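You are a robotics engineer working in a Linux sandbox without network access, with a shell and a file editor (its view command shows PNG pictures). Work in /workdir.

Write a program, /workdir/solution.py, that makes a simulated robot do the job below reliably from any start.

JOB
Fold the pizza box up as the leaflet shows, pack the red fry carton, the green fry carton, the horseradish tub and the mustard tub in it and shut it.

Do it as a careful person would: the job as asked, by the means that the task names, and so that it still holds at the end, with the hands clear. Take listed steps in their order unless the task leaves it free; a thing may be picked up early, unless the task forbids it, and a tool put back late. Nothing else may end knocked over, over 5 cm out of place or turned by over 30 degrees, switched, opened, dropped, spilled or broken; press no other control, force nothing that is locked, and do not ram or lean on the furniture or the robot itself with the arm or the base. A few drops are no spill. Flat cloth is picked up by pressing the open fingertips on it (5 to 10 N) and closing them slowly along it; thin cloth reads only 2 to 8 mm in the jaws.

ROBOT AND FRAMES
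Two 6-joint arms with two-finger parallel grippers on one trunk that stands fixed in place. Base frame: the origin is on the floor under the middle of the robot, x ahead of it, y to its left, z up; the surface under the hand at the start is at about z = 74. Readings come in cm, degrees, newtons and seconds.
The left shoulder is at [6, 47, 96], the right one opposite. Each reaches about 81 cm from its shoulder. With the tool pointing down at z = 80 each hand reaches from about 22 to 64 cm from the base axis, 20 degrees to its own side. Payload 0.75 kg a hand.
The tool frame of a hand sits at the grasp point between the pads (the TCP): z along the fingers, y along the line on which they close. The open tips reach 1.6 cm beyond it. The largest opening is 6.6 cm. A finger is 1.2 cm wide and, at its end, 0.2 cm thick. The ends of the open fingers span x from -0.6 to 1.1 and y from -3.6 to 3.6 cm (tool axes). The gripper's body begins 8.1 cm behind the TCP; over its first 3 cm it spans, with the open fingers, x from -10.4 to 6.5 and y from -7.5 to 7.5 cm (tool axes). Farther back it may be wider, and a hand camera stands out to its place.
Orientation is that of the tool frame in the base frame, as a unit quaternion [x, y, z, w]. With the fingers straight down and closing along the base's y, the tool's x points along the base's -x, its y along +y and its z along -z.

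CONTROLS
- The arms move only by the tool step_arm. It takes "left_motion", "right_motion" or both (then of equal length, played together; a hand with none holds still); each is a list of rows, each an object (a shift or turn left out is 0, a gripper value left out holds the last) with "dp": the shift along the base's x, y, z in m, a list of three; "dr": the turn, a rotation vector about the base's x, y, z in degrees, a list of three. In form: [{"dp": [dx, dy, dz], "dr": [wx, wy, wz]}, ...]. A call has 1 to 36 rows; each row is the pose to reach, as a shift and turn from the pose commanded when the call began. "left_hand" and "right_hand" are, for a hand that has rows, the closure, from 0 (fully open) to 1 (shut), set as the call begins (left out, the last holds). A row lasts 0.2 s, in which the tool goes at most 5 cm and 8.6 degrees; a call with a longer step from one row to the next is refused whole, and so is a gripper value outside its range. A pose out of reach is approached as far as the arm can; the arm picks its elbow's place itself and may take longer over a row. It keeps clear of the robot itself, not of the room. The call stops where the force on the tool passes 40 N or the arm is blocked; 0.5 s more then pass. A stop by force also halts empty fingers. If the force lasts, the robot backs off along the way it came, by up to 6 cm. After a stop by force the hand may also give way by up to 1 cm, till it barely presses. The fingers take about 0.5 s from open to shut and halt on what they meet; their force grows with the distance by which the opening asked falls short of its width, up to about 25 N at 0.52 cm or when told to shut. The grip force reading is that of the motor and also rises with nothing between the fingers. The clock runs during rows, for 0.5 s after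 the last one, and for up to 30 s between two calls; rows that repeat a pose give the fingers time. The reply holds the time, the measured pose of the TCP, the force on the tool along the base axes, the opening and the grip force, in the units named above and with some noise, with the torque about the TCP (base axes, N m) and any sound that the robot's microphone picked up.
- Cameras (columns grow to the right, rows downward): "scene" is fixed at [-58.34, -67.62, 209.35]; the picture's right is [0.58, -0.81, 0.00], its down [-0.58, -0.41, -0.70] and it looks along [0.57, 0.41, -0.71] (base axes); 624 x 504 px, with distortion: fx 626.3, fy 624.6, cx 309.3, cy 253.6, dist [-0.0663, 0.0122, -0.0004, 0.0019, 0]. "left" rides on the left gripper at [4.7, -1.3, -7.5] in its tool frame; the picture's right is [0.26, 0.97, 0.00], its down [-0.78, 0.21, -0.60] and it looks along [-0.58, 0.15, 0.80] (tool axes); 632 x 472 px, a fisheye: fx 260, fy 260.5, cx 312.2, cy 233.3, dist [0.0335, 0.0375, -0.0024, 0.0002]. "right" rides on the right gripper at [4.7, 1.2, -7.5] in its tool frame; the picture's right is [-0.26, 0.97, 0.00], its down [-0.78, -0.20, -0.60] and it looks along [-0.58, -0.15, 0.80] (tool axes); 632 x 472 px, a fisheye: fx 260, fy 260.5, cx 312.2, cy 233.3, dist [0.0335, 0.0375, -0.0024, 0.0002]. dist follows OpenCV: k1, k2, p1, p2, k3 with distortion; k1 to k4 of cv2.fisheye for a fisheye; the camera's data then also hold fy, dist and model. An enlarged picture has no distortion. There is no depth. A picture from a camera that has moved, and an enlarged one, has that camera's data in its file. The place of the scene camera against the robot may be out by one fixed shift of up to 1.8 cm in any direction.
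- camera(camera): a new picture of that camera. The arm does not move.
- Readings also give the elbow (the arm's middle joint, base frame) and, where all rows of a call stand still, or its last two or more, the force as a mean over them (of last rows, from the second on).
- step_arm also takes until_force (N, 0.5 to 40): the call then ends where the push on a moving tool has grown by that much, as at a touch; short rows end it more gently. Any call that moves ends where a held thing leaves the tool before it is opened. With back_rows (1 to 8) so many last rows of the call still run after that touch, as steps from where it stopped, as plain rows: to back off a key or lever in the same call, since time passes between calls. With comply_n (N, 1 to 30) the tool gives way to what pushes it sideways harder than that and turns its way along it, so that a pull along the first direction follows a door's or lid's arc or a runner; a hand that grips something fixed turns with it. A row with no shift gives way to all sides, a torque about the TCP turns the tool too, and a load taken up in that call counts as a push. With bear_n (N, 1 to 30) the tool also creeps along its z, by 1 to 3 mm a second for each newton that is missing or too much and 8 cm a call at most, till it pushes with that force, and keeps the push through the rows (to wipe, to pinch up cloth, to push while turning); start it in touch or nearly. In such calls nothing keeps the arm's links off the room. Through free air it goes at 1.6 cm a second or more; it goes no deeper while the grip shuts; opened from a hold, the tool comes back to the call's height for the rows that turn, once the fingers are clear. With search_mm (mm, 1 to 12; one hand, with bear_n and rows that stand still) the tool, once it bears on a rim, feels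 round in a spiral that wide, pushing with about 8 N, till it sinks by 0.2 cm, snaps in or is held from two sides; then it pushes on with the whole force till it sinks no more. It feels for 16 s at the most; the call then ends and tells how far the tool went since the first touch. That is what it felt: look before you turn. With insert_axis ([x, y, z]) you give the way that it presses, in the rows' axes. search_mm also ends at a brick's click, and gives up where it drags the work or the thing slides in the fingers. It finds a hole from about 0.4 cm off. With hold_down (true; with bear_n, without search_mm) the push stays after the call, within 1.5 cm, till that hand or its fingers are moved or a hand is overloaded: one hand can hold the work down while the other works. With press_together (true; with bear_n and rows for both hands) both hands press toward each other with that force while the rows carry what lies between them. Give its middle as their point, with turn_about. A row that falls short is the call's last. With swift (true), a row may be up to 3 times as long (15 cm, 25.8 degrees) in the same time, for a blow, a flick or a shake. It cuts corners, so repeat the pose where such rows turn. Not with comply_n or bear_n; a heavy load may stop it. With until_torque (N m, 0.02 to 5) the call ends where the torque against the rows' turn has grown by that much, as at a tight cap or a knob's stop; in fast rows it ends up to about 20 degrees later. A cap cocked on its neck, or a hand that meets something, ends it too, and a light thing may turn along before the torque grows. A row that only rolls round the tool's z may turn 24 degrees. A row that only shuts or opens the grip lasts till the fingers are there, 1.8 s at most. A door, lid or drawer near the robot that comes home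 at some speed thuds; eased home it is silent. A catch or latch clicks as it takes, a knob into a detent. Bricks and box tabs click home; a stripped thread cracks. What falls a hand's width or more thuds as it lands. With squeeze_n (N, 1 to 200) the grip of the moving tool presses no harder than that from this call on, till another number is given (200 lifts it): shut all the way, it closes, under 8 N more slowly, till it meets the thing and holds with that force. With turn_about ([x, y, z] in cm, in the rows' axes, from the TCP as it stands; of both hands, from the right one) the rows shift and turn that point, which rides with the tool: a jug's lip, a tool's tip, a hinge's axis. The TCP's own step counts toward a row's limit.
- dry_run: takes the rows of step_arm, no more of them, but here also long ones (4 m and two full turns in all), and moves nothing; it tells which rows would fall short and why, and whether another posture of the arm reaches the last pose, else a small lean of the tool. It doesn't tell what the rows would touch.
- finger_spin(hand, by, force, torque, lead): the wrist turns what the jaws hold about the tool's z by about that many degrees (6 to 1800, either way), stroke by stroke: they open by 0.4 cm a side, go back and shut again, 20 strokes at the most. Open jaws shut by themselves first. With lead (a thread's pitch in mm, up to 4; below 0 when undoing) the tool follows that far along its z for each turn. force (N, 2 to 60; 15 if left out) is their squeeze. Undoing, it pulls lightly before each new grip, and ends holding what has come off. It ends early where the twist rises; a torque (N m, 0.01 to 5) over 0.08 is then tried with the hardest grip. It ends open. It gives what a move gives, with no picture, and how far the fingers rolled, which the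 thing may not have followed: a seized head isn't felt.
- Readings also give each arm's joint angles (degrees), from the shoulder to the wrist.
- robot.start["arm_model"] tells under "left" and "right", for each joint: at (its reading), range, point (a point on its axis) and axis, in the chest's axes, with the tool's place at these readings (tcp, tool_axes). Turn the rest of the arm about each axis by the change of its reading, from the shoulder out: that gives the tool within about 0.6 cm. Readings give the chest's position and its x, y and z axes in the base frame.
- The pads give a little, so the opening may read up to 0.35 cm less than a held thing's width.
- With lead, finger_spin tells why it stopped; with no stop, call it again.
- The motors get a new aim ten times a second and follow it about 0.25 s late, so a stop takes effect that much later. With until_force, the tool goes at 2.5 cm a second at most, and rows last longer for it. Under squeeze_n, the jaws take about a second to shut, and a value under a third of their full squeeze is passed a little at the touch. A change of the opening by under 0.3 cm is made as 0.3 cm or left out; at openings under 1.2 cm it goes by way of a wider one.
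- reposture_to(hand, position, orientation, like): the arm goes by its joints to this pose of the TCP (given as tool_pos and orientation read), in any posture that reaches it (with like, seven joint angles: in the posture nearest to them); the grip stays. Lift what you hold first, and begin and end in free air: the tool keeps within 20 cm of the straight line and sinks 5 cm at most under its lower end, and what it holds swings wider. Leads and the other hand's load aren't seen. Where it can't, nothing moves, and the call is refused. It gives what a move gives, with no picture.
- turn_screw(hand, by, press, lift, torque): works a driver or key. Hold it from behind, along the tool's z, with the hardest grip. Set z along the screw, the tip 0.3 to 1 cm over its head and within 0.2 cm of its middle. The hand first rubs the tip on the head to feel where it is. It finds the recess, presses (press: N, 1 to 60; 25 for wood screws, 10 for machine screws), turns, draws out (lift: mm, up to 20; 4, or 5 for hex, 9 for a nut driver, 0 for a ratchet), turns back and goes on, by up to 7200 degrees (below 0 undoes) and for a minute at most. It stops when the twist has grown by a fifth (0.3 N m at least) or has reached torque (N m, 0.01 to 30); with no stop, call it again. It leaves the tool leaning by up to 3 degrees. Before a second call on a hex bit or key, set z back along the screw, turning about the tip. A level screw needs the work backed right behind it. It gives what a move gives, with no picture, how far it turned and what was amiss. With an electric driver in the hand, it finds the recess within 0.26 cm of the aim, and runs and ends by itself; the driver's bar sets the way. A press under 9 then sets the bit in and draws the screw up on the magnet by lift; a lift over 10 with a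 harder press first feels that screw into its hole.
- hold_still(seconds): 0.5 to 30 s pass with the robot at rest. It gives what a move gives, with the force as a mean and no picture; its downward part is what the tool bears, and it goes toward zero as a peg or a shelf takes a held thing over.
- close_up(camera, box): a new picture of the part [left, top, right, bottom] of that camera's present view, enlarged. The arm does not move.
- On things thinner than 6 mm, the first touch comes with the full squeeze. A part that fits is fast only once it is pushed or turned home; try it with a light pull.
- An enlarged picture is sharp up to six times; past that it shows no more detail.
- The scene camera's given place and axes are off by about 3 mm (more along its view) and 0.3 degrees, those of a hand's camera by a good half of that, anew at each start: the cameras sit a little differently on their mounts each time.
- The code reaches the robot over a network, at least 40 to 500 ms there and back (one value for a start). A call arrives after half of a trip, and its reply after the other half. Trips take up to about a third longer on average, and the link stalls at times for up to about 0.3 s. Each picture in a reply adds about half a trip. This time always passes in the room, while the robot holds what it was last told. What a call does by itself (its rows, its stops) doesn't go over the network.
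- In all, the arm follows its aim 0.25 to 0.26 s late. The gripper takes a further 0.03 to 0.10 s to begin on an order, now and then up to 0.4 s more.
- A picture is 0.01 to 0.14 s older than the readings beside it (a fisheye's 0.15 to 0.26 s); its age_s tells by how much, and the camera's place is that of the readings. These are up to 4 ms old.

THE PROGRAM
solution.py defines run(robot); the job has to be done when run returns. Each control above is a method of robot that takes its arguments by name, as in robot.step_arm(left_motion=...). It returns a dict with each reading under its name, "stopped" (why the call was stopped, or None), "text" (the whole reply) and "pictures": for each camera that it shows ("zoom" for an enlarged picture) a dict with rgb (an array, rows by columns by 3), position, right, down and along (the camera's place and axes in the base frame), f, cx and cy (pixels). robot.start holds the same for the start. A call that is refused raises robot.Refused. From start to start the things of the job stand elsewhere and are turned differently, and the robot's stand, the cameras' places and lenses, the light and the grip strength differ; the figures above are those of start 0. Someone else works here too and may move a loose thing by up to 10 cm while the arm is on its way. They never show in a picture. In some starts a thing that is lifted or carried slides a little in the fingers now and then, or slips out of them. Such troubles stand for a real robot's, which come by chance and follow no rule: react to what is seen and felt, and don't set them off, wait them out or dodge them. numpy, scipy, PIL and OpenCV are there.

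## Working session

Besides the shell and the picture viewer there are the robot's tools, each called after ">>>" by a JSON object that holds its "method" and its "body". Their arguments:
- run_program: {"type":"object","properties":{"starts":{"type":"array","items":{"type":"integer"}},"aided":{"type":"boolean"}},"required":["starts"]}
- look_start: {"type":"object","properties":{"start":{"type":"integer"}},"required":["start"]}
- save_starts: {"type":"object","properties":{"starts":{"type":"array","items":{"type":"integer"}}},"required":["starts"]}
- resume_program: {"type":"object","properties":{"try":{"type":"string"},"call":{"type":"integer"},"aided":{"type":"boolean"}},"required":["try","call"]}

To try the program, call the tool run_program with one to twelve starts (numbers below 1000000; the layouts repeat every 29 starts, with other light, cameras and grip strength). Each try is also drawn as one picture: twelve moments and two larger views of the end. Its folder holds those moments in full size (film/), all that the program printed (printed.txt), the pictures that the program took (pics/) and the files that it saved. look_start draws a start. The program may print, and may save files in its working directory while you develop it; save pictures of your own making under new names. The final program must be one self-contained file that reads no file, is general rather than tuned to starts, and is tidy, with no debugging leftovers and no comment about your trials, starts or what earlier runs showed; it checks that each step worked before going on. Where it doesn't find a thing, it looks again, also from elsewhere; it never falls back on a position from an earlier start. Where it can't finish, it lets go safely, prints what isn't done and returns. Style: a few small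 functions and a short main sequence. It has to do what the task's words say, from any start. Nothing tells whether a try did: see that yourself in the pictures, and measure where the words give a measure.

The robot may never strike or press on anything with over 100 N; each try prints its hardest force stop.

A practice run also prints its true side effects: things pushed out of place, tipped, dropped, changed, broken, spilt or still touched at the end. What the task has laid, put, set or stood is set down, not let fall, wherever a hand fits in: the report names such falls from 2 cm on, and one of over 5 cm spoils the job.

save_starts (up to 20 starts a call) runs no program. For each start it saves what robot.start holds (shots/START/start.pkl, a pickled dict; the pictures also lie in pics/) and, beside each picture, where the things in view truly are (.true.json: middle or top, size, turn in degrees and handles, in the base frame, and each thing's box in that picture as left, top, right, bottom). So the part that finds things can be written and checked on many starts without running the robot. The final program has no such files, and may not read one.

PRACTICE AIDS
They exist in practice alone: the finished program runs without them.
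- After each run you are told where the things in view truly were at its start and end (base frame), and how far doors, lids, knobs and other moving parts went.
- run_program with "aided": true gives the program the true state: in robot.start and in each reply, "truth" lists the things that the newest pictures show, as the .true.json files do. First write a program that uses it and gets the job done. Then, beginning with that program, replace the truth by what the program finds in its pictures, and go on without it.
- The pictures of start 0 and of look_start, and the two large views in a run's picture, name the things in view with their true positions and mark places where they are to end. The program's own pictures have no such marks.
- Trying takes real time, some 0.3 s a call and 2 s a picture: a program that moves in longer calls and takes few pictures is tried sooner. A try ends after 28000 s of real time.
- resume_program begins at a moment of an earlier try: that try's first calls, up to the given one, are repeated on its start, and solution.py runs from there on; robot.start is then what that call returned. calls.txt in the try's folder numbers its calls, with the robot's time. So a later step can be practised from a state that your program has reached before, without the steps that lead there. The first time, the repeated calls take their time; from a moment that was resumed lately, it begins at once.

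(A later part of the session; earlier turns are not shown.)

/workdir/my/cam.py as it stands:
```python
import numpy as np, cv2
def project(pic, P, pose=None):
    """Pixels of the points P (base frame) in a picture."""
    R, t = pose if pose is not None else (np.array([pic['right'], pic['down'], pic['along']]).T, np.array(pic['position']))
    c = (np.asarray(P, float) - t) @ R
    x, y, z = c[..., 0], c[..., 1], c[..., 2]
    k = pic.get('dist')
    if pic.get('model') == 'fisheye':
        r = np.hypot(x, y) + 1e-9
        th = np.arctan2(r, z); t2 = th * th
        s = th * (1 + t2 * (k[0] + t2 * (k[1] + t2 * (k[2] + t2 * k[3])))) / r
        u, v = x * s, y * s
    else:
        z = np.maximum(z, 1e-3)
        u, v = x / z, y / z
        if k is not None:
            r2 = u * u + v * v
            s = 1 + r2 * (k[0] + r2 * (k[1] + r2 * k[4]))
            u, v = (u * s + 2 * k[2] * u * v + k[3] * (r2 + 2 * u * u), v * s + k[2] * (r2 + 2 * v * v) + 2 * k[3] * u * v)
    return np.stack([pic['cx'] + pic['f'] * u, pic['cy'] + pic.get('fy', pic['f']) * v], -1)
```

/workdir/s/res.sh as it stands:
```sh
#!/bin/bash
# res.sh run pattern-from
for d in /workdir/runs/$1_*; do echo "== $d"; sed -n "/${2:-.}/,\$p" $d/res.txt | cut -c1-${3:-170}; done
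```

```bash
cd /workdir/s; cat f_fold.py dev.py x1.py x2.py
```

```text
# ---------------------------------------------------------------- folding

FLIPS = (1, -1)


def astride(H, tip, elevation, offset, flip, tilt=0):
    """A hand across the crease H that comes from the given elevation; offset > 0 means its outer finger's tip."""
    return H @ hand(tip, -arc(1, elevation, np.tan(np.radians(tilt))), flip * arc(1, elevation - 90), flip * offset)


def endwise(H, radius, angle, end, flip):
    """A hand that points along the crease H from the given end, with the panel at this angle between its fingers."""
    return H @ hand(arc(radius, angle), -end * Y, flip * arc(1, angle + 90))


def around(rig, box):
    return np.r_[box.points(), clutter(rig)]


def hold(rig, arm, box, spots, away, press=15):
    """Presses the floor down with the shut fingers, the hand as far towards away (box axes) as can be."""
    B = box.frame()
    things = around(rig, box.bent({('side', s): 90 for s in FLIPS}))

    def at(spot, bearing, lean, flip, height=0.4):
        back = turn(Z * bearing) @ X
        return B @ hand(np.array([*spot, height]), -Z - np.tan(np.radians(lean)) * back, flip * np.cross(Z, back))

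    def cost(spot, bearing, lean, flip):
        T = inv(B) @ at(spot, bearing, lean, flip)
        return lean / 15 - (carry(T, PALM[:, :3]) @ away - PALM[:, 3]).min() / 2

    options = product(spots, range(0, 360, 15), (15, 25, 35, 45, 55), FLIPS)
    _, option = choose(rig, [arm], list(options), lambda *o: [at(*o), at(*o, 7)], things, cost, alone=True)
    say('hold', option)
    travel(rig, arm, at(*option, 2.5), around(rig, box), grip=OPEN)
    rig.move(arm, [at(*option, 0.9), (at(*option), -Z * press)], speed=1)


def drag(rig, arms, goal, press=8):
    """Slides the box over the table with two fingertips on its floor."""
    for _ in range(3):
        box = observe(rig)
        A, B = box.frame(), Box(goal).frame()
        d = gap(A, B)
        if np.linalg.norm(d[:3]) < 1.2 and abs(d[5]) < 3:
            return

        def at(spot, bearing, lean, flip, share=0.0, height=0.4):
            return nudge(A, d * share) @ leaning(np.array([0, spot, height]), bearing, lean, flip)

        arm, option = choose(rig, arms, list(product((4, 0, -3), range(0, 360, 30), (0, 15, 30), FLIPS)), lambda *o: [at(*o, 0, 3), at(*o), at(*o, 1)],
                             np.zeros((0, 3)), lambda spot, bearing, lean, flip: lean / 10 + (4 - spot) / 4, alone=True)
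        say('drag', arm.name, option)
        travel(rig, arm, at(*option, 0, 2.5), around(rig, box), grip=OPEN)
        pull = 0.4 * press * d[:3] / max(1, np.linalg.norm(d[:3])) - press * Z
        rig.move(arm, [at(*option, 0, 0.9), (at(*option), -press * Z), (at(*option, 0.1), pull), (at(*option, 1), pull)], speed=1.2, spin=3, rest=2)
        lift_off(rig, arm, 2.5)
        tell(rig, 'dragged')


def lift_off(rig, arm, height=8):
    T = arm.tool()
    rig.move(arm, [shifted(T, 0.3 * Z), shifted(T, height * Z)])


def loaded(H, push):
    return H[:3, :3] @ np.asarray(push, float)


def prying(H, inset, flip, tilt, level, width=OPEN, height=CARD / 2):
    return astride(H, np.array([-inset, 0, height]), level, -width / 2, flip, tilt)


def pry(rig, arm, name, length, inset, along, flip, tilt):
    """Lifts a flat panel: one fingertip bears on the card behind its crease, the other takes the edge, and the hand rocks back."""
    for level in (88, 88, 87.3, 88.7) * 2:
        box = observe(rig)
        H = box.crease(name, along)

        def at(*more):
            return prying(H, inset, flip, tilt, *more)

        def rocking(rise, width, press):
            return at(level + rise, width), loaded(H, (-3, 0, -press))

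        travel(rig, arm, at(level, OPEN, 1.5), around(rig, box), grip=OPEN)
        held = rig.move(arm, [at(level, OPEN, 0.5), (at(level), -19 * Z)], speed=1)
        held = held and rig.move(arm, [rocking(0, length + inset - 0.15, 19)], grip=length - 1.2, squeeze_n=11, rest=6)
        tell(rig, 'taken', arm.width)
        for rises in ((1, 2, 4, 6, 8, 10, 12, 15, 18, 21), range(24, 43, 3)):
            press = 18 if rises[0] == 1 or np.linalg.norm(arm.force) < 27 else 11
            held = held and rig.move(arm, [rocking(rise, arm.width, press) for rise in rises]) and arm.width > length - 1.0
            tell(rig, 'rocked', arm.width, arm.force.round())
        if held:
            rig.move(arm, [rocking(rise, arm.width, 7) for rise in (38, 33, 28)])
            rig.move(arm, [at(level + 24, OPEN, 0.6), at(level, OPEN, 0.7)], grip=OPEN, squeeze_n=200)
        else:
            rig.move(arm, [shifted(arm.tool(), 1.5 * Z)], grip=OPEN, squeeze_n=200)
        tell(rig, 'let go')
        if observe(rig).frame(name if name != 'top' else 'inner')[2, 2] < np.cos(np.radians(12)):
            return
    raise Failed('a panel would not come off the table')


def raise_side(rig, arm, s):
    name = 'side', s
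    box = observe(rig)

    def at(along, flip, tilt, tip):
        return astride(box.crease(name, along), tip, np.interp(tip[2], (0, 3), (88.5, 90)), OPEN / 2, flip, tilt)

    def poses(along, flip, tilt):
        return [prying(box.crease(name, along), 0.68, flip, tilt, level) for level in (130, 88.5)] + [at(along, flip, tilt, arc(5, a)) for a in (90, 150)]

    _, option = choose(rig, [arm], list(product((-3 * s, -5 * s, -7 * s), FLIPS, range(-25, 26, 5))), poses, around(rig, box),
                       lambda along, flip, tilt: abs(tilt) / 5 + abs(along) / 2)
    say('side', option)
    pry(rig, arm, name, WALL, 0.68, *option)
    rig.steady()
    box = observe(rig)
    H = box.crease(name)

    def pushing(angle):
        tip = arc(WALL, angle) - (0.06, 0, 1.3 - angle / 200) if angle < 90 else arc(4.5, angle) + arc(CARD / 2, angle - 90)
        across = np.interp(angle, (20, 90, 130), (2, 4, 6))
        inward = 1 + across * np.tan(np.radians(60 - angle)) if angle < 60 else 0
        return at(*option, tip), loaded(H, arc(across, angle + 90) - arc(inward, angle))

    travel(rig, arm, at(*option, np.array([WALL + 0.4, 0, 2.8])), around(rig, box), grip=OPEN)
    rig.move(arm, [at(*option, np.array([WALL + 0.3, 0, 0.4]))], speed=1)
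    tell(rig, 'beside')
    rig.move(arm, [pushing(angle) for angle in np.linspace(19, 150, 20)], speed=1, rest=1)
    tell(rig, 'top', arm.force.round())
    rig.insist(arm, -Z)
    tell(rig, 'top', arm.force.round(), arm.push)
    rig.note(rig.robot.hold_still(seconds=15))
    tell(rig, 'top', arm.force.round())
    rig.move(arm, [at(*option, arc(4.6, angle)) for angle in np.linspace(130, 75, 5)] + [at(*option, np.array([1.5, 0, 7]))], speed=1.5)
    tell(rig, 'side up')


def rolled(front, fold, radius=3.5):
    """A point on the inner wall's outer face and the way to push it, in the front crease's frame, for a fold of up to 180 over the wall's top."""
    box = Box((0, 0, 0), {'front': front, 'top': min(fold, 90), 'inner': max(0, fold - 90)})
    return carry(inv(box.crease('front')) @ box.crease('inner'), arc(radius, box.angles['inner']) + arc(CARD / 2, box.angles['inner'] - 90)), \
        arc(1, front + fold + 90)


def raise_front(rig, arm):
    box = observe(rig)
    way = [(np.array([11.9, 0, 3]), 0 * Z, 85), (np.array([11.6, 0, 0.6]), 0 * Z, 65), (np.array([9.9, 0, 0.6]), 0 * Z, 58)]
    way += [(*rolled(front, 22, np.interp(front, (20, 70), (3.5, 2))), max(58, front)) for front in np.linspace(20, 90, 8)]
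    way += [(*rolled(90, fold, 2), 90) for fold in np.linspace(22, 95, 6)[1:]]

    def poses(along, flip, tilt):
        return [astride(box.crease('front', along), tip, elevation, OPEN / 2, flip, tilt) for tip, _, elevation in way]

    _, option = choose(rig, [arm], list(product((0,), FLIPS, range(-20, 21, 10))), lambda *o: poses(*o)[::2],
                       around(rig, box), lambda along, flip, tilt: abs(along) / 2 + abs(tilt) / 10)
    say('sweep', option)
    pry(rig, arm, 'top', 5.89, 0.2, *option)
    rig.steady()
    box = observe(rig)
    first, *path = poses(*option)
    travel(rig, arm, first, around(rig, box), grip=OPEN)
    tell(rig, 'loose')
    steps = [(T, loaded(box.crease('front'), (2 if k < 10 else 8) * push)) for k, (T, (_, push, _)) in enumerate(zip(path, way[1:]))]
    for part in (steps[:2], steps[2:6], steps[6:10], steps[10:13], steps[13:]):
        rig.move(arm, part, speed=1.2, rest=2)
        tell(rig, 'sweep', arm.force.round())
    rig.move(arm, path[:9:-1] + [shifted(path[10], 3 * Z)], speed=1.5)
    tell(rig, 'front up')


def roll_front(rig, arm):
    """Folds the inner wall down between the fingers, squeezes the double wall and draws it down till the tabs click."""
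    box = observe(rig)
    H = box.crease('front')

    def at(flip, tip, width, push=0):
        return astride(H, np.array(tip, float), 90, -width / 2, flip), -push * Z

    _, (flip,) = choose(rig, [arm], [(1,), (-1,)], lambda flip: [at(flip, tip, OPEN)[0] for tip in ((5, 0, 8), (-4, 0, 6), (-4, 0, 1))], around(rig, box))
    travel(rig, arm, at(flip, rolled(50, 50)[0] + 3 * X, OPEN)[0], around(rig, box), grip=OPEN)
    rig.move(arm, [at(flip, rolled(angle, angle)[0], OPEN, 3 * (angle > 70)) for angle in np.linspace(50, 90, 6)], speed=1.5)
    rig.move(arm, [at(flip, rolled(90, 90)[0], 4.4, 3)], grip=4.4, speed=0.5)
    rig.move(arm, [at(flip, (-3.9, 0, 3), 4.4, 5)], speed=0.7)
    tell(rig, 'down', arm.force.round())
    rig.move(arm, [at(flip, (-1.6, 0, 0.6), 2, 8), at(flip, (-0.8, 0, 0.8), 1, 3)], speed=0.6, grip=0, squeeze_n=14, rest=2)
    tell(rig, 'closed', arm.width, arm.force.round(), tip(arm, H))
    rig.clicks = 0
    for squeeze in (9, 13, 17):
        for push in (0, -5, 5, -5, 0):
            rig.move(arm, [at(flip, (-arm.width, 0, 1), arm.width + 0.15, push)], grip=0, squeeze_n=200, rest=2)
            tell(rig, 'squeezed', arm.width, arm.force.round(), tip(arm, H))
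            if arm.width < 0.95:
                break
        for push in range(16, 45, 7):
            if not rig.clicks and arm.force[2] < 28 and arm.tool()[2, 3] > TABLE + 2:
                rig.move(arm, [at(flip, (-0.85, 0, 0.5), 1, push)], grip=0, squeeze_n=squeeze, rest=1)
                tell(rig, 'pushed', push, arm.width, arm.force.round(), tip(arm, H))
        rig.move(arm, [at(flip, (-0.85, 0, 0.5), 1)])
        if rig.clicks:
            break
        rig.move(arm, [at(flip, (-1.2, 0, 1.2), 1.7)], grip=1.7, squeeze_n=200, rest=1)
    T = at(flip, (-0.85, 0, 0.8), 1)[0]
    rig.move(arm, [T, T, T, shifted(T, 6 * Z)], grip=4 if rig.clicks else OPEN, squeeze_n=200)
    tell(rig, 'rolled', rig.clicks)


def fold_ear(rig, arm, name):
    box = observe(rig)
    upright, start = box.bent({PANELS[name][0]: 90}), box.angles[name]
    end = np.sign(upright.crease(name)[2, 1])
    H = upright.crease(name, 3.2 * end)
    _, (flip,) = choose(rig, [arm], [(1,), (-1,)], lambda flip: [endwise(H, 3.4, a, end, flip) for a in (20, 60, 100, 157)], around(rig, box))
    first = endwise(H, 3.4, 20, end, flip)
    over = shifted(first, carry(box.crease(name, 3.2 * end), arc(3.4, start)) - carry(H, arc(3.4, 20)))
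    travel(rig, arm, shifted(over, 3 * Z), around(rig, box), grip=4.5)
    rig.move(arm, [over, first], speed=1.5)
    rig.move(arm, [first], grip=0, squeeze_n=10, rest=5)
    rig.move(arm, [endwise(H, 3.4, a, end, flip) for a in np.linspace(20, 157, 24)[1:]], spin=6.5, rest=6)
    tell(rig, 'ear top', arm.width)
    rig.note(rig.robot.hold_still(seconds=5))
    rig.move(arm, [endwise(H, 3.4, a, end, flip) for a in np.linspace(157, 90, 12)[1:]], spin=6.5)
    T = endwise(H, 3.4, 90, end, flip)
    rig.move(arm, [T, T, T, shifted(T, 4 * Z)], grip=2.5, squeeze_n=200)
    tell(rig, 'ear in')


def leaning(tip, bearing, lean, flip):
    """A hand on a point that leans towards the given compass bearing."""
    back = turn(Z * bearing) @ X
    return hand(tip, -Z - np.tan(np.radians(lean)) * back, flip * np.cross(Z, back))


def push_ear(rig, arm, name):
    """Pushes an ear round with the shut fingers, far enough that it stays square to its wall."""
    box = observe(rig)
    H, start = box.crease(name, 0), box.angles[name] - 18
    H = H @ pose(Y * 4.3 * np.sign(H[2, 1]))

    def at(bearing, lean, flip, angle):
        T, normal = leaning(carry(H, arc(4, angle)), bearing, lean, flip), loaded(H, arc(1, angle + 90))
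        thickness = CARD / 2 + np.abs(normal @ T[:3, :3]) @ (0.6, 0.35, 0.7)
        return shifted(T, 0.8 * T[:3, 2] - thickness * normal)

    _, option = choose(rig, [arm], list(product(range(0, 360, 30), (0, 10, 20, 30, 40, 50), (1, -1))), lambda *o: [at(*o, a) for a in (start, 60, 157)],
                       around(rig, box), lambda bearing, lean, flip: lean / 12)
    say('ear', option)
    travel(rig, arm, shifted(at(*option, start), 2.5 * Z), around(rig, box), grip=0)
    rig.move(arm, [at(*option, start)] + [(at(*option, a), loaded(H, arc(2, a + 90))) for a in np.linspace(start, 157, 16)[1:]], speed=1.2, rest=20)
    tell(rig, 'ear top')
    rig.move(arm, [at(*option, a) for a in (135, 112, 90, 70)] + [shifted(at(*option, 70), 3 * Z)], speed=1.5)
    tell(rig, 'ear in')


def raise_lid(rig, arm):
    """Pries the flap off the table, gets under the lid and pushes the back wall up."""
    box = observe(rig)

    def prying_poses(along, flip, tilt):
        return [prying(box.crease('flap', along), 1.3, flip, tilt, level) for level in (130, 88.5)]

    _, option = choose(rig, [arm], list(product((0, -3, 3), FLIPS, range(-20, 21, 10))), prying_poses, around(rig, box), lambda along, flip, tilt: abs(along) / 2 + abs(tilt) / 10)
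    say('lid pry', option)
    pry(rig, arm, 'flap', 4.51, 1.3, *option)
    rig.steady()
    box = observe(rig)
    way = [(np.array([28.9, 0, 3]), 85), (np.array([28.6, 0, 0.5]), 65), (np.array([26.4, 0, 0.5]), 55)]
    way += [(arc(5.31, back) + arc(20.6, back + lid), 55) for back, lid in np.linspace((3, 5), (14, 52), 7)]
    way += [(arc(5.31, 4) + arc(20.6, 42), 55), (arc(5.31, 4) + arc(25, 42), 55)]

    def poses(along, flip, tilt):
        return [astride(box.crease('back', along), tip, elevation, OPEN / 2, flip, tilt) for tip, elevation in way]

    _, option = choose(rig, [arm], list(product((0,), FLIPS, range(-40, 41, 10))), lambda *o: poses(*o)[::2], clutter(rig), lambda along, flip, tilt: abs(tilt) / 10)
    say('lid sweep', option)
    first, *path = poses(*option)
    travel(rig, arm, first, around(rig, box), grip=OPEN)
    rig.move(arm, path, speed=1.5)
    observe(rig)
    tell(rig, 'lid up')


def fold_wing(rig, arm, s, first):
    name = 'wing', s
    box = observe(rig)
    leant = box.bent({'back': 55, 'lid': 10} if first else {})

    def at(state, angle, flip, tilt, out=0.0):
        pointing = -s * Y * np.cos(np.radians(tilt)) - arc(np.sin(np.radians(tilt)), angle)
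        return state.crease(name, 4.3 * s) @ hand(arc(3 - tilt / 25, angle) - out * pointing, pointing, flip * arc(1, angle + 90))

    _, option = choose(rig, [arm], list(product(FLIPS, (0, 10, 20, 30))), lambda *o: [at(box, 10, *o, 5)] + [at(leant, a, *o) for a in (10, 50, 100, 152)],
                       clutter(rig), lambda flip, tilt: abs(tilt - 20) / 10)
    say('wing', option)
    travel(rig, arm, at(box, 10, *option, 5), around(rig, box), grip=4)
    rig.move(arm, [at(box, 10, *option)], speed=1.5)
    tell(rig, 'about')
    rig.move(arm, [at(box, 10, *option)], grip=0, squeeze_n=200, rest=2)
    tell(rig, 'pinched', arm.width)
    if first:
        for state in np.linspace((box.angles['back'], box.angles['lid']), (93, 8), 9)[1:].reshape(4, -1, 2):
            rig.move(arm, [at(box.bent({'back': back, 'lid': lid}), 10, *option) for back, lid in state], speed=1.5, rest=1)
            observe(rig); tell(rig, 'raise', state[-1], arm.width, arm.force.round())
        rig.note(rig.robot.hold_still(seconds=15))
        rig.move(arm, [at(box.bent({'back': back, 'lid': 10}), 10, *option) for back in (80, 65)], speed=1.5)
    rig.move(arm, [at(leant, 10, *option)], speed=1.5)
    for angles in np.linspace(10, 152, 25)[1:].reshape(4, -1):
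        rig.move(arm, [at(leant, a, *option) for a in angles], spin=6.5, rest=1)
        observe(rig); tell(rig, 'roll', angles[-1], arm.width, arm.force.round())
    rig.note(rig.robot.hold_still(seconds=15))
    tell(rig, 'held')
    rig.move(arm, [at(leant, a, *option) for a in np.linspace(152, 92, 11)[1:]], spin=6.5)
    rig.move(arm, [at(leant, 92, *option, out) for out in (0, 0, 0, 5)], grip=2.5)
    tell(rig, 'wing in')
import pickle, os, time
np.set_printoptions(precision=2,suppress=True,linewidth=200)
NAMES={'front':'front wall','top':'wall top','inner':'inner wall','back':'back wall','lid':'lid','flap':'lid flap'}
for _s,_w in ((1,'right'),(-1,'left')):
    NAMES['side',_s]=_w+' side'; NAMES['wing',_s]=_w+' lid wing'; NAMES['front ear',_s]=_w+' front ear'; NAMES['back ear',_s]=_w+' back ear'
SHORT={k:(k if isinstance(k,str) else {'side':'S','wing':'W','front ear':'FE','back ear':'BE'}[k[0]]+'+-'[k[1]<0]) for k in NAMES}
def say(*a):
    with open('res.txt','a') as f: print(*a,file=f)
class Spy:
    def __init__(s,robot,truth=None):
        s.r=robot; s.start=robot.start; s.Refused=robot.Refused; s.truth=truth or {}; s.n=0; s.see(robot.start)
    def see(s,r):
        for t in r.get('truth',[]): s.truth[t['name'].replace('pizza box ','')]=t
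        if 'clock' in r: s.clock=r['clock']; s.last=r
        if r.get('stopped'): say('STOP',r['stopped'][:110])
        for l in r.get('text','').split('\n'):
            if any(w in l for w in ('sound','click','thud','heard','short','crack')): say('TEXT',l[:200])
        return r
    def __getattr__(s,k):
        def f(**kw):
            s.n+=1; return s.see(getattr(s.r,k)(**kw))
        return f
def truebox(rig):
    t=rig.robot.truth; b=t['pizza box']
    return Box((*b['centre'][:2],b['yaw']),{k:t[v]['now'] for k,v in NAMES.items() if v in t})
_was={}
def tell(rig,tag,*more):
    b=rig.robot.truth['pizza box']; a=truebox(rig).angles
    say(f"[{rig.robot.n} {rig.robot.clock:.0f}s]",tag,*more,'|',*b['centre'],b['yaw'],b['tilt'] or '',*[f"{SHORT[k]}={v:.0f}" for k,v in a.items() if abs(v-_was.get(k,0))>1.5]); _was.update({k:v for k,v in a.items() if abs(v-_was.get(k,0))>1.5})
def tip(arm,H,off=0): return carry(inv(H),carry(arm.tool(),(0.27,off,1.6)))
def key(robot):
    return '%.0f_%.0f'%tuple(10*np.array(robot.start['pictures']['scene']['position'][:2]))
def save(rig,name,extra=None):
    pickle.dump([[dict(a.__dict__) for a in rig.arms],rig.robot.truth,extra],open(f'/workdir/s/st/{name}_{rig.key}.pkl','wb')); say('saved',name,rig.key,'at call',rig.robot.n)
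def load(robot,name,k):
    S=pickle.load(open(f'/workdir/s/st/{name}_{k}.pkl','rb')); rig=Rig.__new__(Rig); rig.robot=Spy(robot,S[1]); rig.key=k; rig.clicks=0
    rig.arms=[Arm.__new__(Arm),Arm.__new__(Arm)]
    for a,d in zip(rig.arms,S[0]): a.__dict__.update(d)
    rig.extra=S[2]
    if 'left_tool_pos' in robot.start: rig.note(robot.start)
    return rig
def begin(robot):
    rig=Rig(Spy(robot)); rig.key='%.0f_%.0f'%tuple(rig.robot.truth['pizza box']['centre'][:2]); return rig
def snap(rig,c=(0,0,3),r=17):
    if not hasattr(rig,'scene'): rig.scene=rig.look('scene')
    P=carry(truebox(rig).frame(),c); uv=project(rig.scene,camera_pose(rig.scene),P); s=rig.scene['f']*r/np.linalg.norm(P-rig.scene['position'])
    return rig.robot.close_up(camera='scene',box=[int(max(0,uv[0]-s*1.24)),int(max(0,uv[1]-s)),int(min(623,uv[0]+s*1.24)),int(min(503,uv[1]+s))])['pictures']['zoom']
def clutter(rig):
    P=[np.zeros((0,3))]
    for k,t in rig.robot.truth.items():
        if 'carton' in k or 'tub' in k:
            w,l,h=t['size']; P.append(carry(pose(t['centre'],turn(Z*t['yaw'])),[(x,y,h/2) for x in np.linspace(-w/2,w/2,4) for y in np.linspace(-l/2,l/2,7)]))
    return np.concatenate(P)
_old={}
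exec(open('/workdir/my/cam.py').read()+open('/workdir/my/flat.py').read(),_old)
PRIOR = np.array([1, 1, 1, 3, 3, 4, .7, .7, .5, .15, .15, .15, .17, .17, .17])
def dev_calib(rig):
    B=truebox(rig).frame(); views={a:[] for a in rig.arms}
    def rep(a,pic=None):
        pic=rig.look(a.name) if pic is None else pic
        C=inv(B)@a.eye(); R,t,n,rms=_old['fit'](pic,C[:3,:3],C[:3,3],reach=(30,20,12,7,4,3))
        if n<50: print('bad view',n); return
        views[a].append((a.q.copy(),B@pose(t,R))); m=inv(a.mount)
        res=lambda e: np.concatenate([gap(a.eye(q,e)@m,C@m)/[.06,.06,.06,.15,.15,.15] for q,C in views[a]]+[e/PRIOR])
        a.error=least_squares(res,a.error,loss='soft_l1',f_scale=2).x
    for a in rig.arms: rep(a,rig.robot.start['pictures'][a.name])
    x=min(B[0,3]-6,38); DOWN=np.diag([-1.,1,-1]); L,R=rig.arms; y=carry(B,(0,8,0))[1]
    for (pl,rl),(pr,rr) in zip([((x,y+19,86),(0,0,-60)),((x+2,y+19,84),(-30,0,0)),((x+6,y+17,85),(0,0,-130))],[((x,y-15,86),(0,0,70)),((x,y-11,84),(30,0,0)),((x+3,y-15,85),(0,0,130))]):
        rig.play({L:L.plan([pose(pl,turn(rl)@DOWN)]),R:R.plan([pose(pr,turn(rr)@DOWN)])},rest=1)
        for a in rig.arms: rep(a)
    for a in rig.arms: a.learn(); say(a.name,a.error)
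def observe(rig,*a,**k):
    if getattr(rig,'fresh',0): snap(rig,(0,12,9),20)
    return truebox(rig)
_note=Rig.note
def _logged(rig,reply):
    _note(rig,reply)
    if isinstance(rig.robot,Spy):
        with open('log.txt','a') as f: print(rig.robot.n,reply.get('clock'),*[f"{a.name[0]} {a.tool()[:3,3]} e{gap(a.tool(a.goal),a.tool()).round(1)} F{a.force.round()} w{a.width} |" for a in rig.arms],reply.get('stopped') or '',file=f)
    return reply
Rig.note=_logged
def check(ok):
    if not ok: raise Failed('check')
def pick(robot,name):
    import glob
    q=np.array(robot.start['left_joint angles'])[JOINTS]
    fs=glob.glob(f'/workdir/s/st/{name}_*.pkl')
    f=min(fs,key=lambda f:np.abs(pickle.load(open(f,'rb'))[0][0]['q']-q).max())
    return load(robot,name,os.path.basename(f)[len(name)+1:-4])
def run(robot):
    try: main(robot)
    except Exception as e:
        import traceback; say('ERROR',repr(e)[:200],[(x.name,x.lineno) for x in traceback.extract_tb(e.__traceback__)][1:])
def main(robot):
    rig=begin(robot); L,R=rig.arms
    dev_calib(rig); save(rig,'c')
    travel(rig,R,pose((32,-25,92),np.diag([-1.,1,-1])),around(rig,observe(rig)),exact=False)
    drag(rig,[L],(38,13,180)); travel(rig,L,pose((32,35,92),np.diag([-1.,1,-1])),around(rig,observe(rig)),exact=False)
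    def held(x=None):
        if x is not None: rig.spot=x
        if x is not None or R.adrift or not R.push.any():
            if R.adrift or R.push.any(): lift_off(rig,R,2)
            hold(rig,R,observe(rig),[(rig.spot,5),(rig.spot,6)],Y); tell(rig,'held')
    rig.steady=held
    for s in (1,-1): held(-2.2*s); raise_side(rig,L,s); check(truebox(rig).angles['side',s]>60)
    save(rig,'s')
    for s in (1,-1): held(); fold_ear(rig,L,('front ear',s))
    held(0); save(rig,'e')
    raise_front(rig,L)
    save(rig,'f')
    held(); roll_front(rig,L)
    save(rig,'r'); check(rig.clicks)
    lift_off(rig,R,8); travel(rig,R,pose((32,-25,92),np.diag([-1.,1,-1])),around(rig,observe(rig)),exact=False)
    drag(rig,[L],(37,6,175)); save(rig,'d')
    def held(x=None):
        if x is not None or L.adrift or not L.push.any():
            if x is None: lift_off(rig,L,2)
            hold(rig,L,observe(rig),[(0,-2),(0,-3)],-Y); tell(rig,'held')
    rig.steady=held; held(0)
    for s in (1,-1): held(); push_ear(rig,R,('back ear',s))
    save(rig,'b'); snap(rig)
    raise_lid(rig,R)
    save(rig,'l'); snap(rig,(0,10,8),25)
def main(robot):
    rig=pick(robot,'b'); L,R=rig.arms
    def held(x=None):
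        if x is not None or L.adrift or not L.push.any():
            if x is None: lift_off(rig,L,2)
            hold(rig,L,observe(rig),[(0,-2),(0,-3)],-Y); tell(rig,'held')
    rig.steady=held; rig.fresh=1
    raise_lid(rig,R); save(rig,'l')
    for s in (1,-1): held(); fold_wing(rig,R,s,s>0)
    observe(rig); tell(rig,'end'); save(rig,'w')
```

```bash
cd /workdir; cat runs/057_start10/res.txt | cut -c1-220; tail -30 runs/057_start10/log.txt | cut -c1-260; s/res.sh 054 "saved b" 220
```

```text
lid pry (0, -1, 0)
[8 397s] taken 5.77 | 36.8 6.5 74.1 -180.0  front=90 top=81 inner=98 S+=91 FE+=90 BE+=100 S-=89 FE-=90 BE-=91
[9 400s] rocked 5.6 [ -8. -16.  30.] | 36.8 6.5 74.1 -180.0  flap=26
[10 402s] rocked 3.28 [ -3. -10.  13.] | 36.8 6.5 74.1 -180.0  flap=7
[11 403s] let go | 36.9 6.6 74.1 -180.0 
[17 412s] taken 5.68 | 36.9 6.6 74.1 -180.0 
[18 414s] rocked 5.49 [ -8. -16.  29.] | 36.9 6.6 74.1 -180.0  flap=32
[19 417s] rocked 5.04 [ -8. -15.  25.] | 36.9 6.6 74.1 -180.0  flap=60
STOP stopped in row 2 (left hand): the force on the tool passed its limit at 40 N (the readings are from after the 
[21 420s] let go | 36.9 6.6 74.1 -180.0  flap=27
hold ((0, -3), 240, 15, 1)
[28 427s] held | 36.9 6.6 74.3 -180.0 1
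lid sweep (0, -1, 0)
[35 440s] lid up | 36.8 6.7 74.2 -180.0 1 top=83 inner=96 back=-3
saved l 40_7 at call 35
ERROR Failed('no posture reaches the work') [('main', 840), ('fold_wing', 716), ('choose', 377)]
0 385.2 l [36.9   9.56 75.96] e[-0.3  0.1  0.1  0.7 -0.6 -0.8] F[-1. -0. 21.] w6.58 | r [42.54 -5.21 82.17] e[-0.1 -0.  -0.2  0.1  0.4 -0.2] F[ 1.  1. -5.] w0.0 | 
4 390.6 l [36.86  9.56 75.97] e[-0.3  0.1  0.1  0.7 -0.5 -0.8] F[-2.  2. 20.] w6.58 | r [ 36.99 -28.78  77.33] e[-0.1  0.   0.2  0.8 -0.8 -0.2] F[ 6.  4. -6.] w6.61 | 
5 391.6 l [36.86  9.56 75.97] e[-0.3  0.1  0.1  0.7 -0.5 -0.8] F[-1.  0. 19.] w6.58 | r [ 37.26 -28.82  77.3 ] e[ 0.2 -0.   0.2  0.2 -0.5  0.1] F[-6. -4.  2.] w6.61 | 
6 392.6 l [36.86  9.56 75.97] e[-0.3  0.1  0.1  0.7 -0.5 -0.8] F[-1.  1. 20.] w6.58 | r [ 37.12 -28.8   77.11] e[ 0.   0.  -0.   0.1  0.2 -0.4] F[-6. -3.  3.] w6.61 | 
7 394.8 l [36.89  9.54 75.97] e[-0.3  0.   0.1  0.6 -0.6 -0.9] F[-1.  0. 18.] w6.58 | r [ 36.86 -28.8   75.78] e[-0.2  0.   0.  -0.3  0.2  0.5] F[ 2. -1. 24.] w6.55 | 
8 396.8 l [36.95  9.59 75.97] e[-0.2  0.1  0.1  0.6 -0.6 -0.8] F[-0. -0. 20.] w6.58 | r [ 36.86 -28.42  75.75] e[-0.2 -0.1 -0.  -0.3  0.6  0.1] F[ -5. -10.  26.] w5.77 | 
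9 399.5 l [36.92  9.61 75.97] e[-0.3  0.1  0.1  0.7 -0.5 -0.8] F[-2. -0. 19.] w6.58 | r [ 36.85 -27.69  76.67] e[-0.2 -0.  -0.1  1.   1.  -0.6] F[ -8. -16.  30.] w5.6 | 
10 401.9 l [36.92  9.61 75.97] e[-0.3  0.1  0.1  0.7 -0.5 -0.8] F[-1.  1. 20.] w6.58 | r [ 36.83 -25.78  76.7 ] e[-0.2  0.8 -0.6  2.6  0.2 -1. ] F[ -3. -10.  13.] w3.28 | 
11 403.4 l [36.89  9.63 75.97] e[-0.3  0.1  0.1  0.7 -0.4 -0.8] F[-2.  2. 21.] w6.58 | r [ 36.71 -25.51  77.93] e[-0.1  0.3 -0.3 -0.2  0.1  0.7] F[ 0. -1. -5.] w6.58 | 
14 406.4 l [36.89  9.63 75.97] e[-0.3  0.1  0.1  0.7 -0.4 -0.8] F[-1.  1. 20.] w6.58 | r [ 36.99 -28.41  77.2 ] e[-0.2  0.3  0.  -0.3  0.2  0.5] F[1. 2. 3.] w6.58 | 
15 407.4 l [36.89  9.63 75.97] e[-0.3  0.1  0.1  0.7 -0.4 -0.8] F[-2.  0. 19.] w6.58 | r [ 37.24 -28.7   77.14] e[ 0.1  0.  -0.   0.  -0.1 -0.1] F[2. 3. 0.] w6.58 | 
16 409.6 l [36.97  9.56 76.01] e[-0.2  0.1  0.1  0.6 -0.6 -0.9] F[-1.  1. 19.] w6.58 | r [ 36.94 -28.85  75.72] e[-0.2 -0.1 -0.1  0.1  0.3  0.1] F[-0.  1. 27.] w6.55 | 
17 411.7 l [36.97  9.56 76.01] e[-0.2  0.1  0.1  0.6 -0.6 -0.9] F[ 0.  1. 19.] w6.58 | r [ 36.94 -28.38  75.75] e[-0.2 -0.1 -0.1  0.1  0.8 -0.6] F[ -6. -10.  24.] w5.68 | 
18 414.4 l [36.97  9.56 76.01] e[-0.2  0.1  0.1  0.6 -0.6 -0.9] F[-0. -0. 20.] w6.58 | r [ 36.98 -27.65  76.67] e[-0.2 -0.1 -0.1  1.7  0.8 -1.2] F[ -8. -16.  29.] w5.49 | 
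19 416.9 l [36.97  9.56 76.01] e[-0.2  0.1  0.1  0.6 -0.6 -0.9] F[-2. -0. 20.] w6.58 | r [ 37.   -26.45  77.25] e[-0.2 -0.  -0.1  1.9  0.6 -1.8] F[ -8. -15.  25.] w5.04 | 
20 418.8 l [36.94  9.58 76.01] e[-0.2  0.1  0.1  0.6 -0.5 -0.9] F[-1.  1. 20.] w6.58 | r [ 36.99 -27.44  76.93] e[-0.2 -0.5  0.1  0.4  0.7 -1.4] F[ 0. -4. 14.] w5.01 | 
21 419.7 l [36.88  9.62 75.96] e[-0.3  0.1  0.1  0.8 -0.3 -1. ] F[-3.  4.  0.] w6.61 | r [ 37.11 -27.73  77.23] e[ -0.1   1.    0.9 -27.7   1.1  -1.4] F[0. 2. 5.] w6.55 | stopped in row 2 (left hand): the force on the tool passed its limit at 40 N (the reading
23 420.9 l [37.02  9.44 78.8 ] e[ 0.1 -0.2  0.8 -0.6 -0.5 -0.1] F[ 1.  0. -4.] w6.58 | r [ 37.11 -27.73  77.23] e[0. 0. 0. 0. 0. 0.] F[1. 1. 3.] w6.55 | 
25 422.6 l [37.    9.43 78.98] e[-0.  -0.   0.2 -0.2 -0.1 -0. ] F[ 6. -7. -4.] w6.58 | r [ 37.09 -27.76  77.27] e[-0. -0.  0. -0.  0.  0.] F[0. 0. 3.] w6.55 | 
26 423.9 l [37.25 10.19 78.44] e[ 0.   0.   0.5 -0.5 -0.6 -0.1] F[ 0. -2.  3.] w6.58 | r [ 37.09 -27.76  77.27] e[-0. -0.  0. -0.  0.  0.] F[1. 0. 4.] w6.55 | 
27 424.9 l [37.25 10.16 77.97] e[ 0.  -0.  -0.   0.4  0.4 -0.1] F[-6.  6.  3.] w6.58 | r [ 37.09 -27.76  77.27] e[-0. -0.  0. -0.  0.  0.] F[1. 1. 3.] w6.55 | 
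28 426.9 l [37.2   9.79 76.12] e[-0.  -0.4  0.2 -0.3 -0.8 -0. ] F[ 0. -3. 24.] w6.5 | r [ 37.09 -27.76  77.27] e[-0. -0.  0. -0.  0.  0.] F[-0.  1.  3.] w6.58 | 
30 427.9 l [37.23  9.83 76.11] e[-0.  -0.4  0.2 -0.2 -0.9 -0.1] F[-0. -4. 22.] w6.52 | r [ 37.09 -27.76  77.27] e[0. 0. 0. 0. 0. 0.] F[ 4.  7. -2.] w6.58 | 
31 430.2 l [37.18  9.79 76.1 ] e[-0.1 -0.4  0.2 -0.1 -0.9 -0.2] F[-1. -3. 25.] w6.55 | r [ 37.11 -28.99  78.86] e[-0.1 -0.2 -0.2 -0.3  0.2 -0.1] F[ 5.  4. -4.] w6.61 | 
32 431.2 l [37.18  9.79 76.1 ] e[-0.1 -0.4  0.2 -0.1 -0.9 -0.2] F[ 0. -2. 24.] w6.55 | r [ 37.08 -28.84  78.94] e[-0.1 -0.  -0.1  0.1  0.3 -0.3] F[-0.  1. -5.] w6.61 | 
33 432.2 l [37.18  9.79 76.1 ] e[-0.1 -0.4  0.2 -0.1 -0.9 -0.2] F[ 0. -3. 24.] w6.55 | r [ 37.48 -28.75  79.2 ] e[ 0.3  0.1  0.2  0.  -0.4  0.3] F[ 1. -0. -5.] w6.61 | 
34 440.1 l [37.16  9.83 76.09] e[-0.1 -0.4  0.2 -0.  -0.9 -0.3] F[ 1. -4. 24.] w6.55 | r [ 36.79 -25.24  94.15] e[-0.4 -0.1 -0.3 -0.4  0.6 -0.2] F[ 1.  1. -4.] w6.61 | 
== /workdir/runs/054_start10
saved b 40_7 at call 161
lid pry (0, -1, 0)
[168 397s] taken 5.68 | 36.8 6.5 74.1 -180.0 
[169 400s] rocked 5.52 [ -7. -17.  29.] | 36.8 6.5 74.1 -180.0  flap=27
[170 402s] rocked 5.15 [ -5. -14.  26.] | 36.8 6.5 74.1 -180.0  flap=53
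[172 406s] let go | 36.9 6.6 74.1 -180.0  flap=24
lid sweep (0, -1, 0)
[176 411s] sweep [0. 0. 3.] | 36.9 6.6 74.1 -180.0  flap=26
[177 414s] sweep [ 1. -2. -7.] | 36.9 6.6 74.1 -180.0  lid=15 flap=28
[178 416s] sweep [-6. -7. -2.] | 36.9 6.6 74.1 -180.0  lid=47
[179 418s] sweep [ -7. -10.  -2.] | 36.9 6.6 74.1 -180.0  back=23
[180 439s] held | 36.9 6.5 74.1 -180.0  back=3 lid=32
[181 443s] lid up | 36.9 6.5 74.1 -180.0  flap=24
saved l 40_7 at call 181
```

View /workdir/start0/pics/000_scene.png

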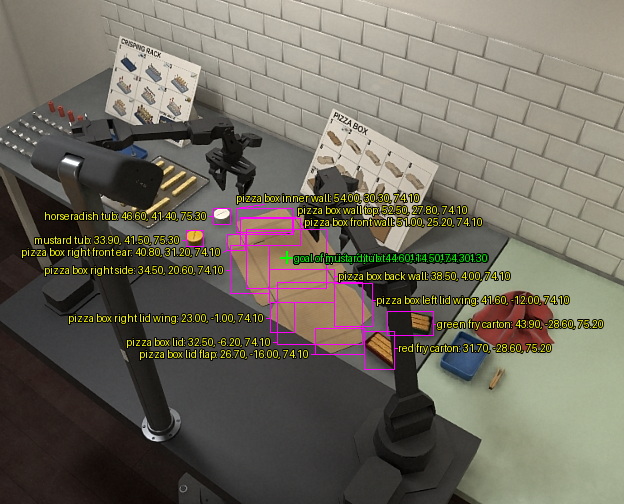

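```bash
cd /workdir; ls runs/057_start10/ runs/057_start10/film runs/057_start10/pics; cat runs/057_start10/calls.txt | tail -42 | cut -c1-200; cat my/mont.py; python3 my/mont.py 3 0.8 $(ls runs/057_start10/film/* | tail -6)
```

```text
runs/057_start10/:
calls.txt
film
film.png
log.txt
pics
printed.txt
res.txt
solution.py

runs/057_start10/film:
00_383s.png
01_383s.png
02_385s.png
03_385s.png
04_385s.png
05_406s.png
06_406s.png
07_428s.png
08_428s.png
09_428s.png
10_440s.png
11_440s.png

runs/057_start10/pics:
200_scene.json
200_scene.png
201_zoom.json
201_zoom.png
202_zoom.json
202_zoom.png
211_zoom.json
211_zoom.png
212_zoom.json
212_zoom.png
222_zoom.json
222_zoom.png
224_zoom.json
224_zoom.png
229_zoom.json
229_zoom.png
236_zoom.json
236_zoom.png
237_zoom.json
237_zoom.png
156 372.1 s step_arm
157 373.1 s step_arm
158 374.2 s step_arm
159 382.0 s step_arm
160 383.0 s step_arm
161 385.2 s step_arm
162 385.3 s camera
163 385.5 s close_up
164 385.8 s close_up
165 390.6 s step_arm
166 391.6 s step_arm
167 392.6 s step_arm
168 394.8 s step_arm
169 396.8 s step_arm
170 399.5 s step_arm
171 401.9 s step_arm
172 403.4 s step_arm
173 403.5 s close_up
174 403.6 s close_up
175 406.4 s step_arm
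176 407.4 s step_arm
177 409.6 s step_arm
178 411.7 s step_arm
179 414.4 s step_arm
180 416.9 s step_arm
181 418.8 s step_arm
182 419.7 s step_arm
183 419.8 s close_up
184 420.9 s step_arm
185 421.0 s close_up
186 422.6 s reposture_to
187 423.9 s step_arm
188 424.9 s step_arm
189 426.9 s step_arm
190 427.0 s close_up
191 427.9 s reposture_to
192 430.2 s step_arm
193 431.2 s step_arm
194 432.2 s step_arm
195 440.1 s step_arm
196 440.2 s close_up
197 440.3 s close_up
import sys, glob
from PIL import Image, ImageDraw
def mont(fs,out,cols=3,scale=1.0):
    ims=[Image.open(f).convert('RGB') for f in fs]
    W=int(max(i.width for i in ims)*scale);H=int(max(i.height for i in ims)*scale)
    rows=(len(ims)+cols-1)//cols
    m=Image.new('RGB',(W*min(cols,len(ims)),H*rows))
    for j,(im,f) in enumerate(zip(ims,fs)):
        im=im.resize((int(im.width*scale),int(im.height*scale)),Image.LANCZOS)
        ImageDraw.Draw(im).text((3,3),f.split('/')[-1],fill=(255,255,0))
        m.paste(im,((j%cols)*W,(j//cols)*H))
    m.save(out)
if __name__=='__main__':
    cols=int(sys.argv[1]);scale=float(sys.argv[2])
    mont(sys.argv[3:],'/workdir/my/a.png',cols,scale)
```

View /workdir/my/a.png

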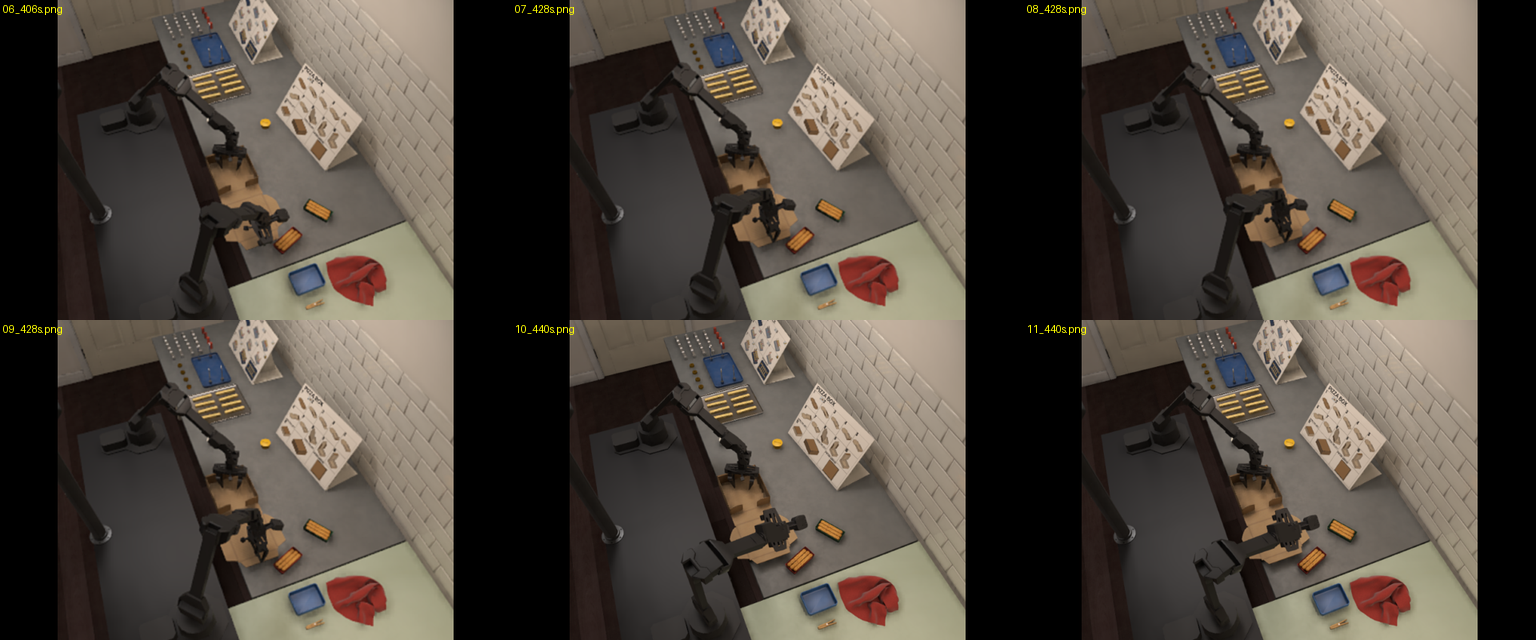

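```bash
cd /workdir; python3 my/mont.py 2 1 runs/057_start10/pics/{211,222,229,237}_zoom.png
```

```text
(no output)
```

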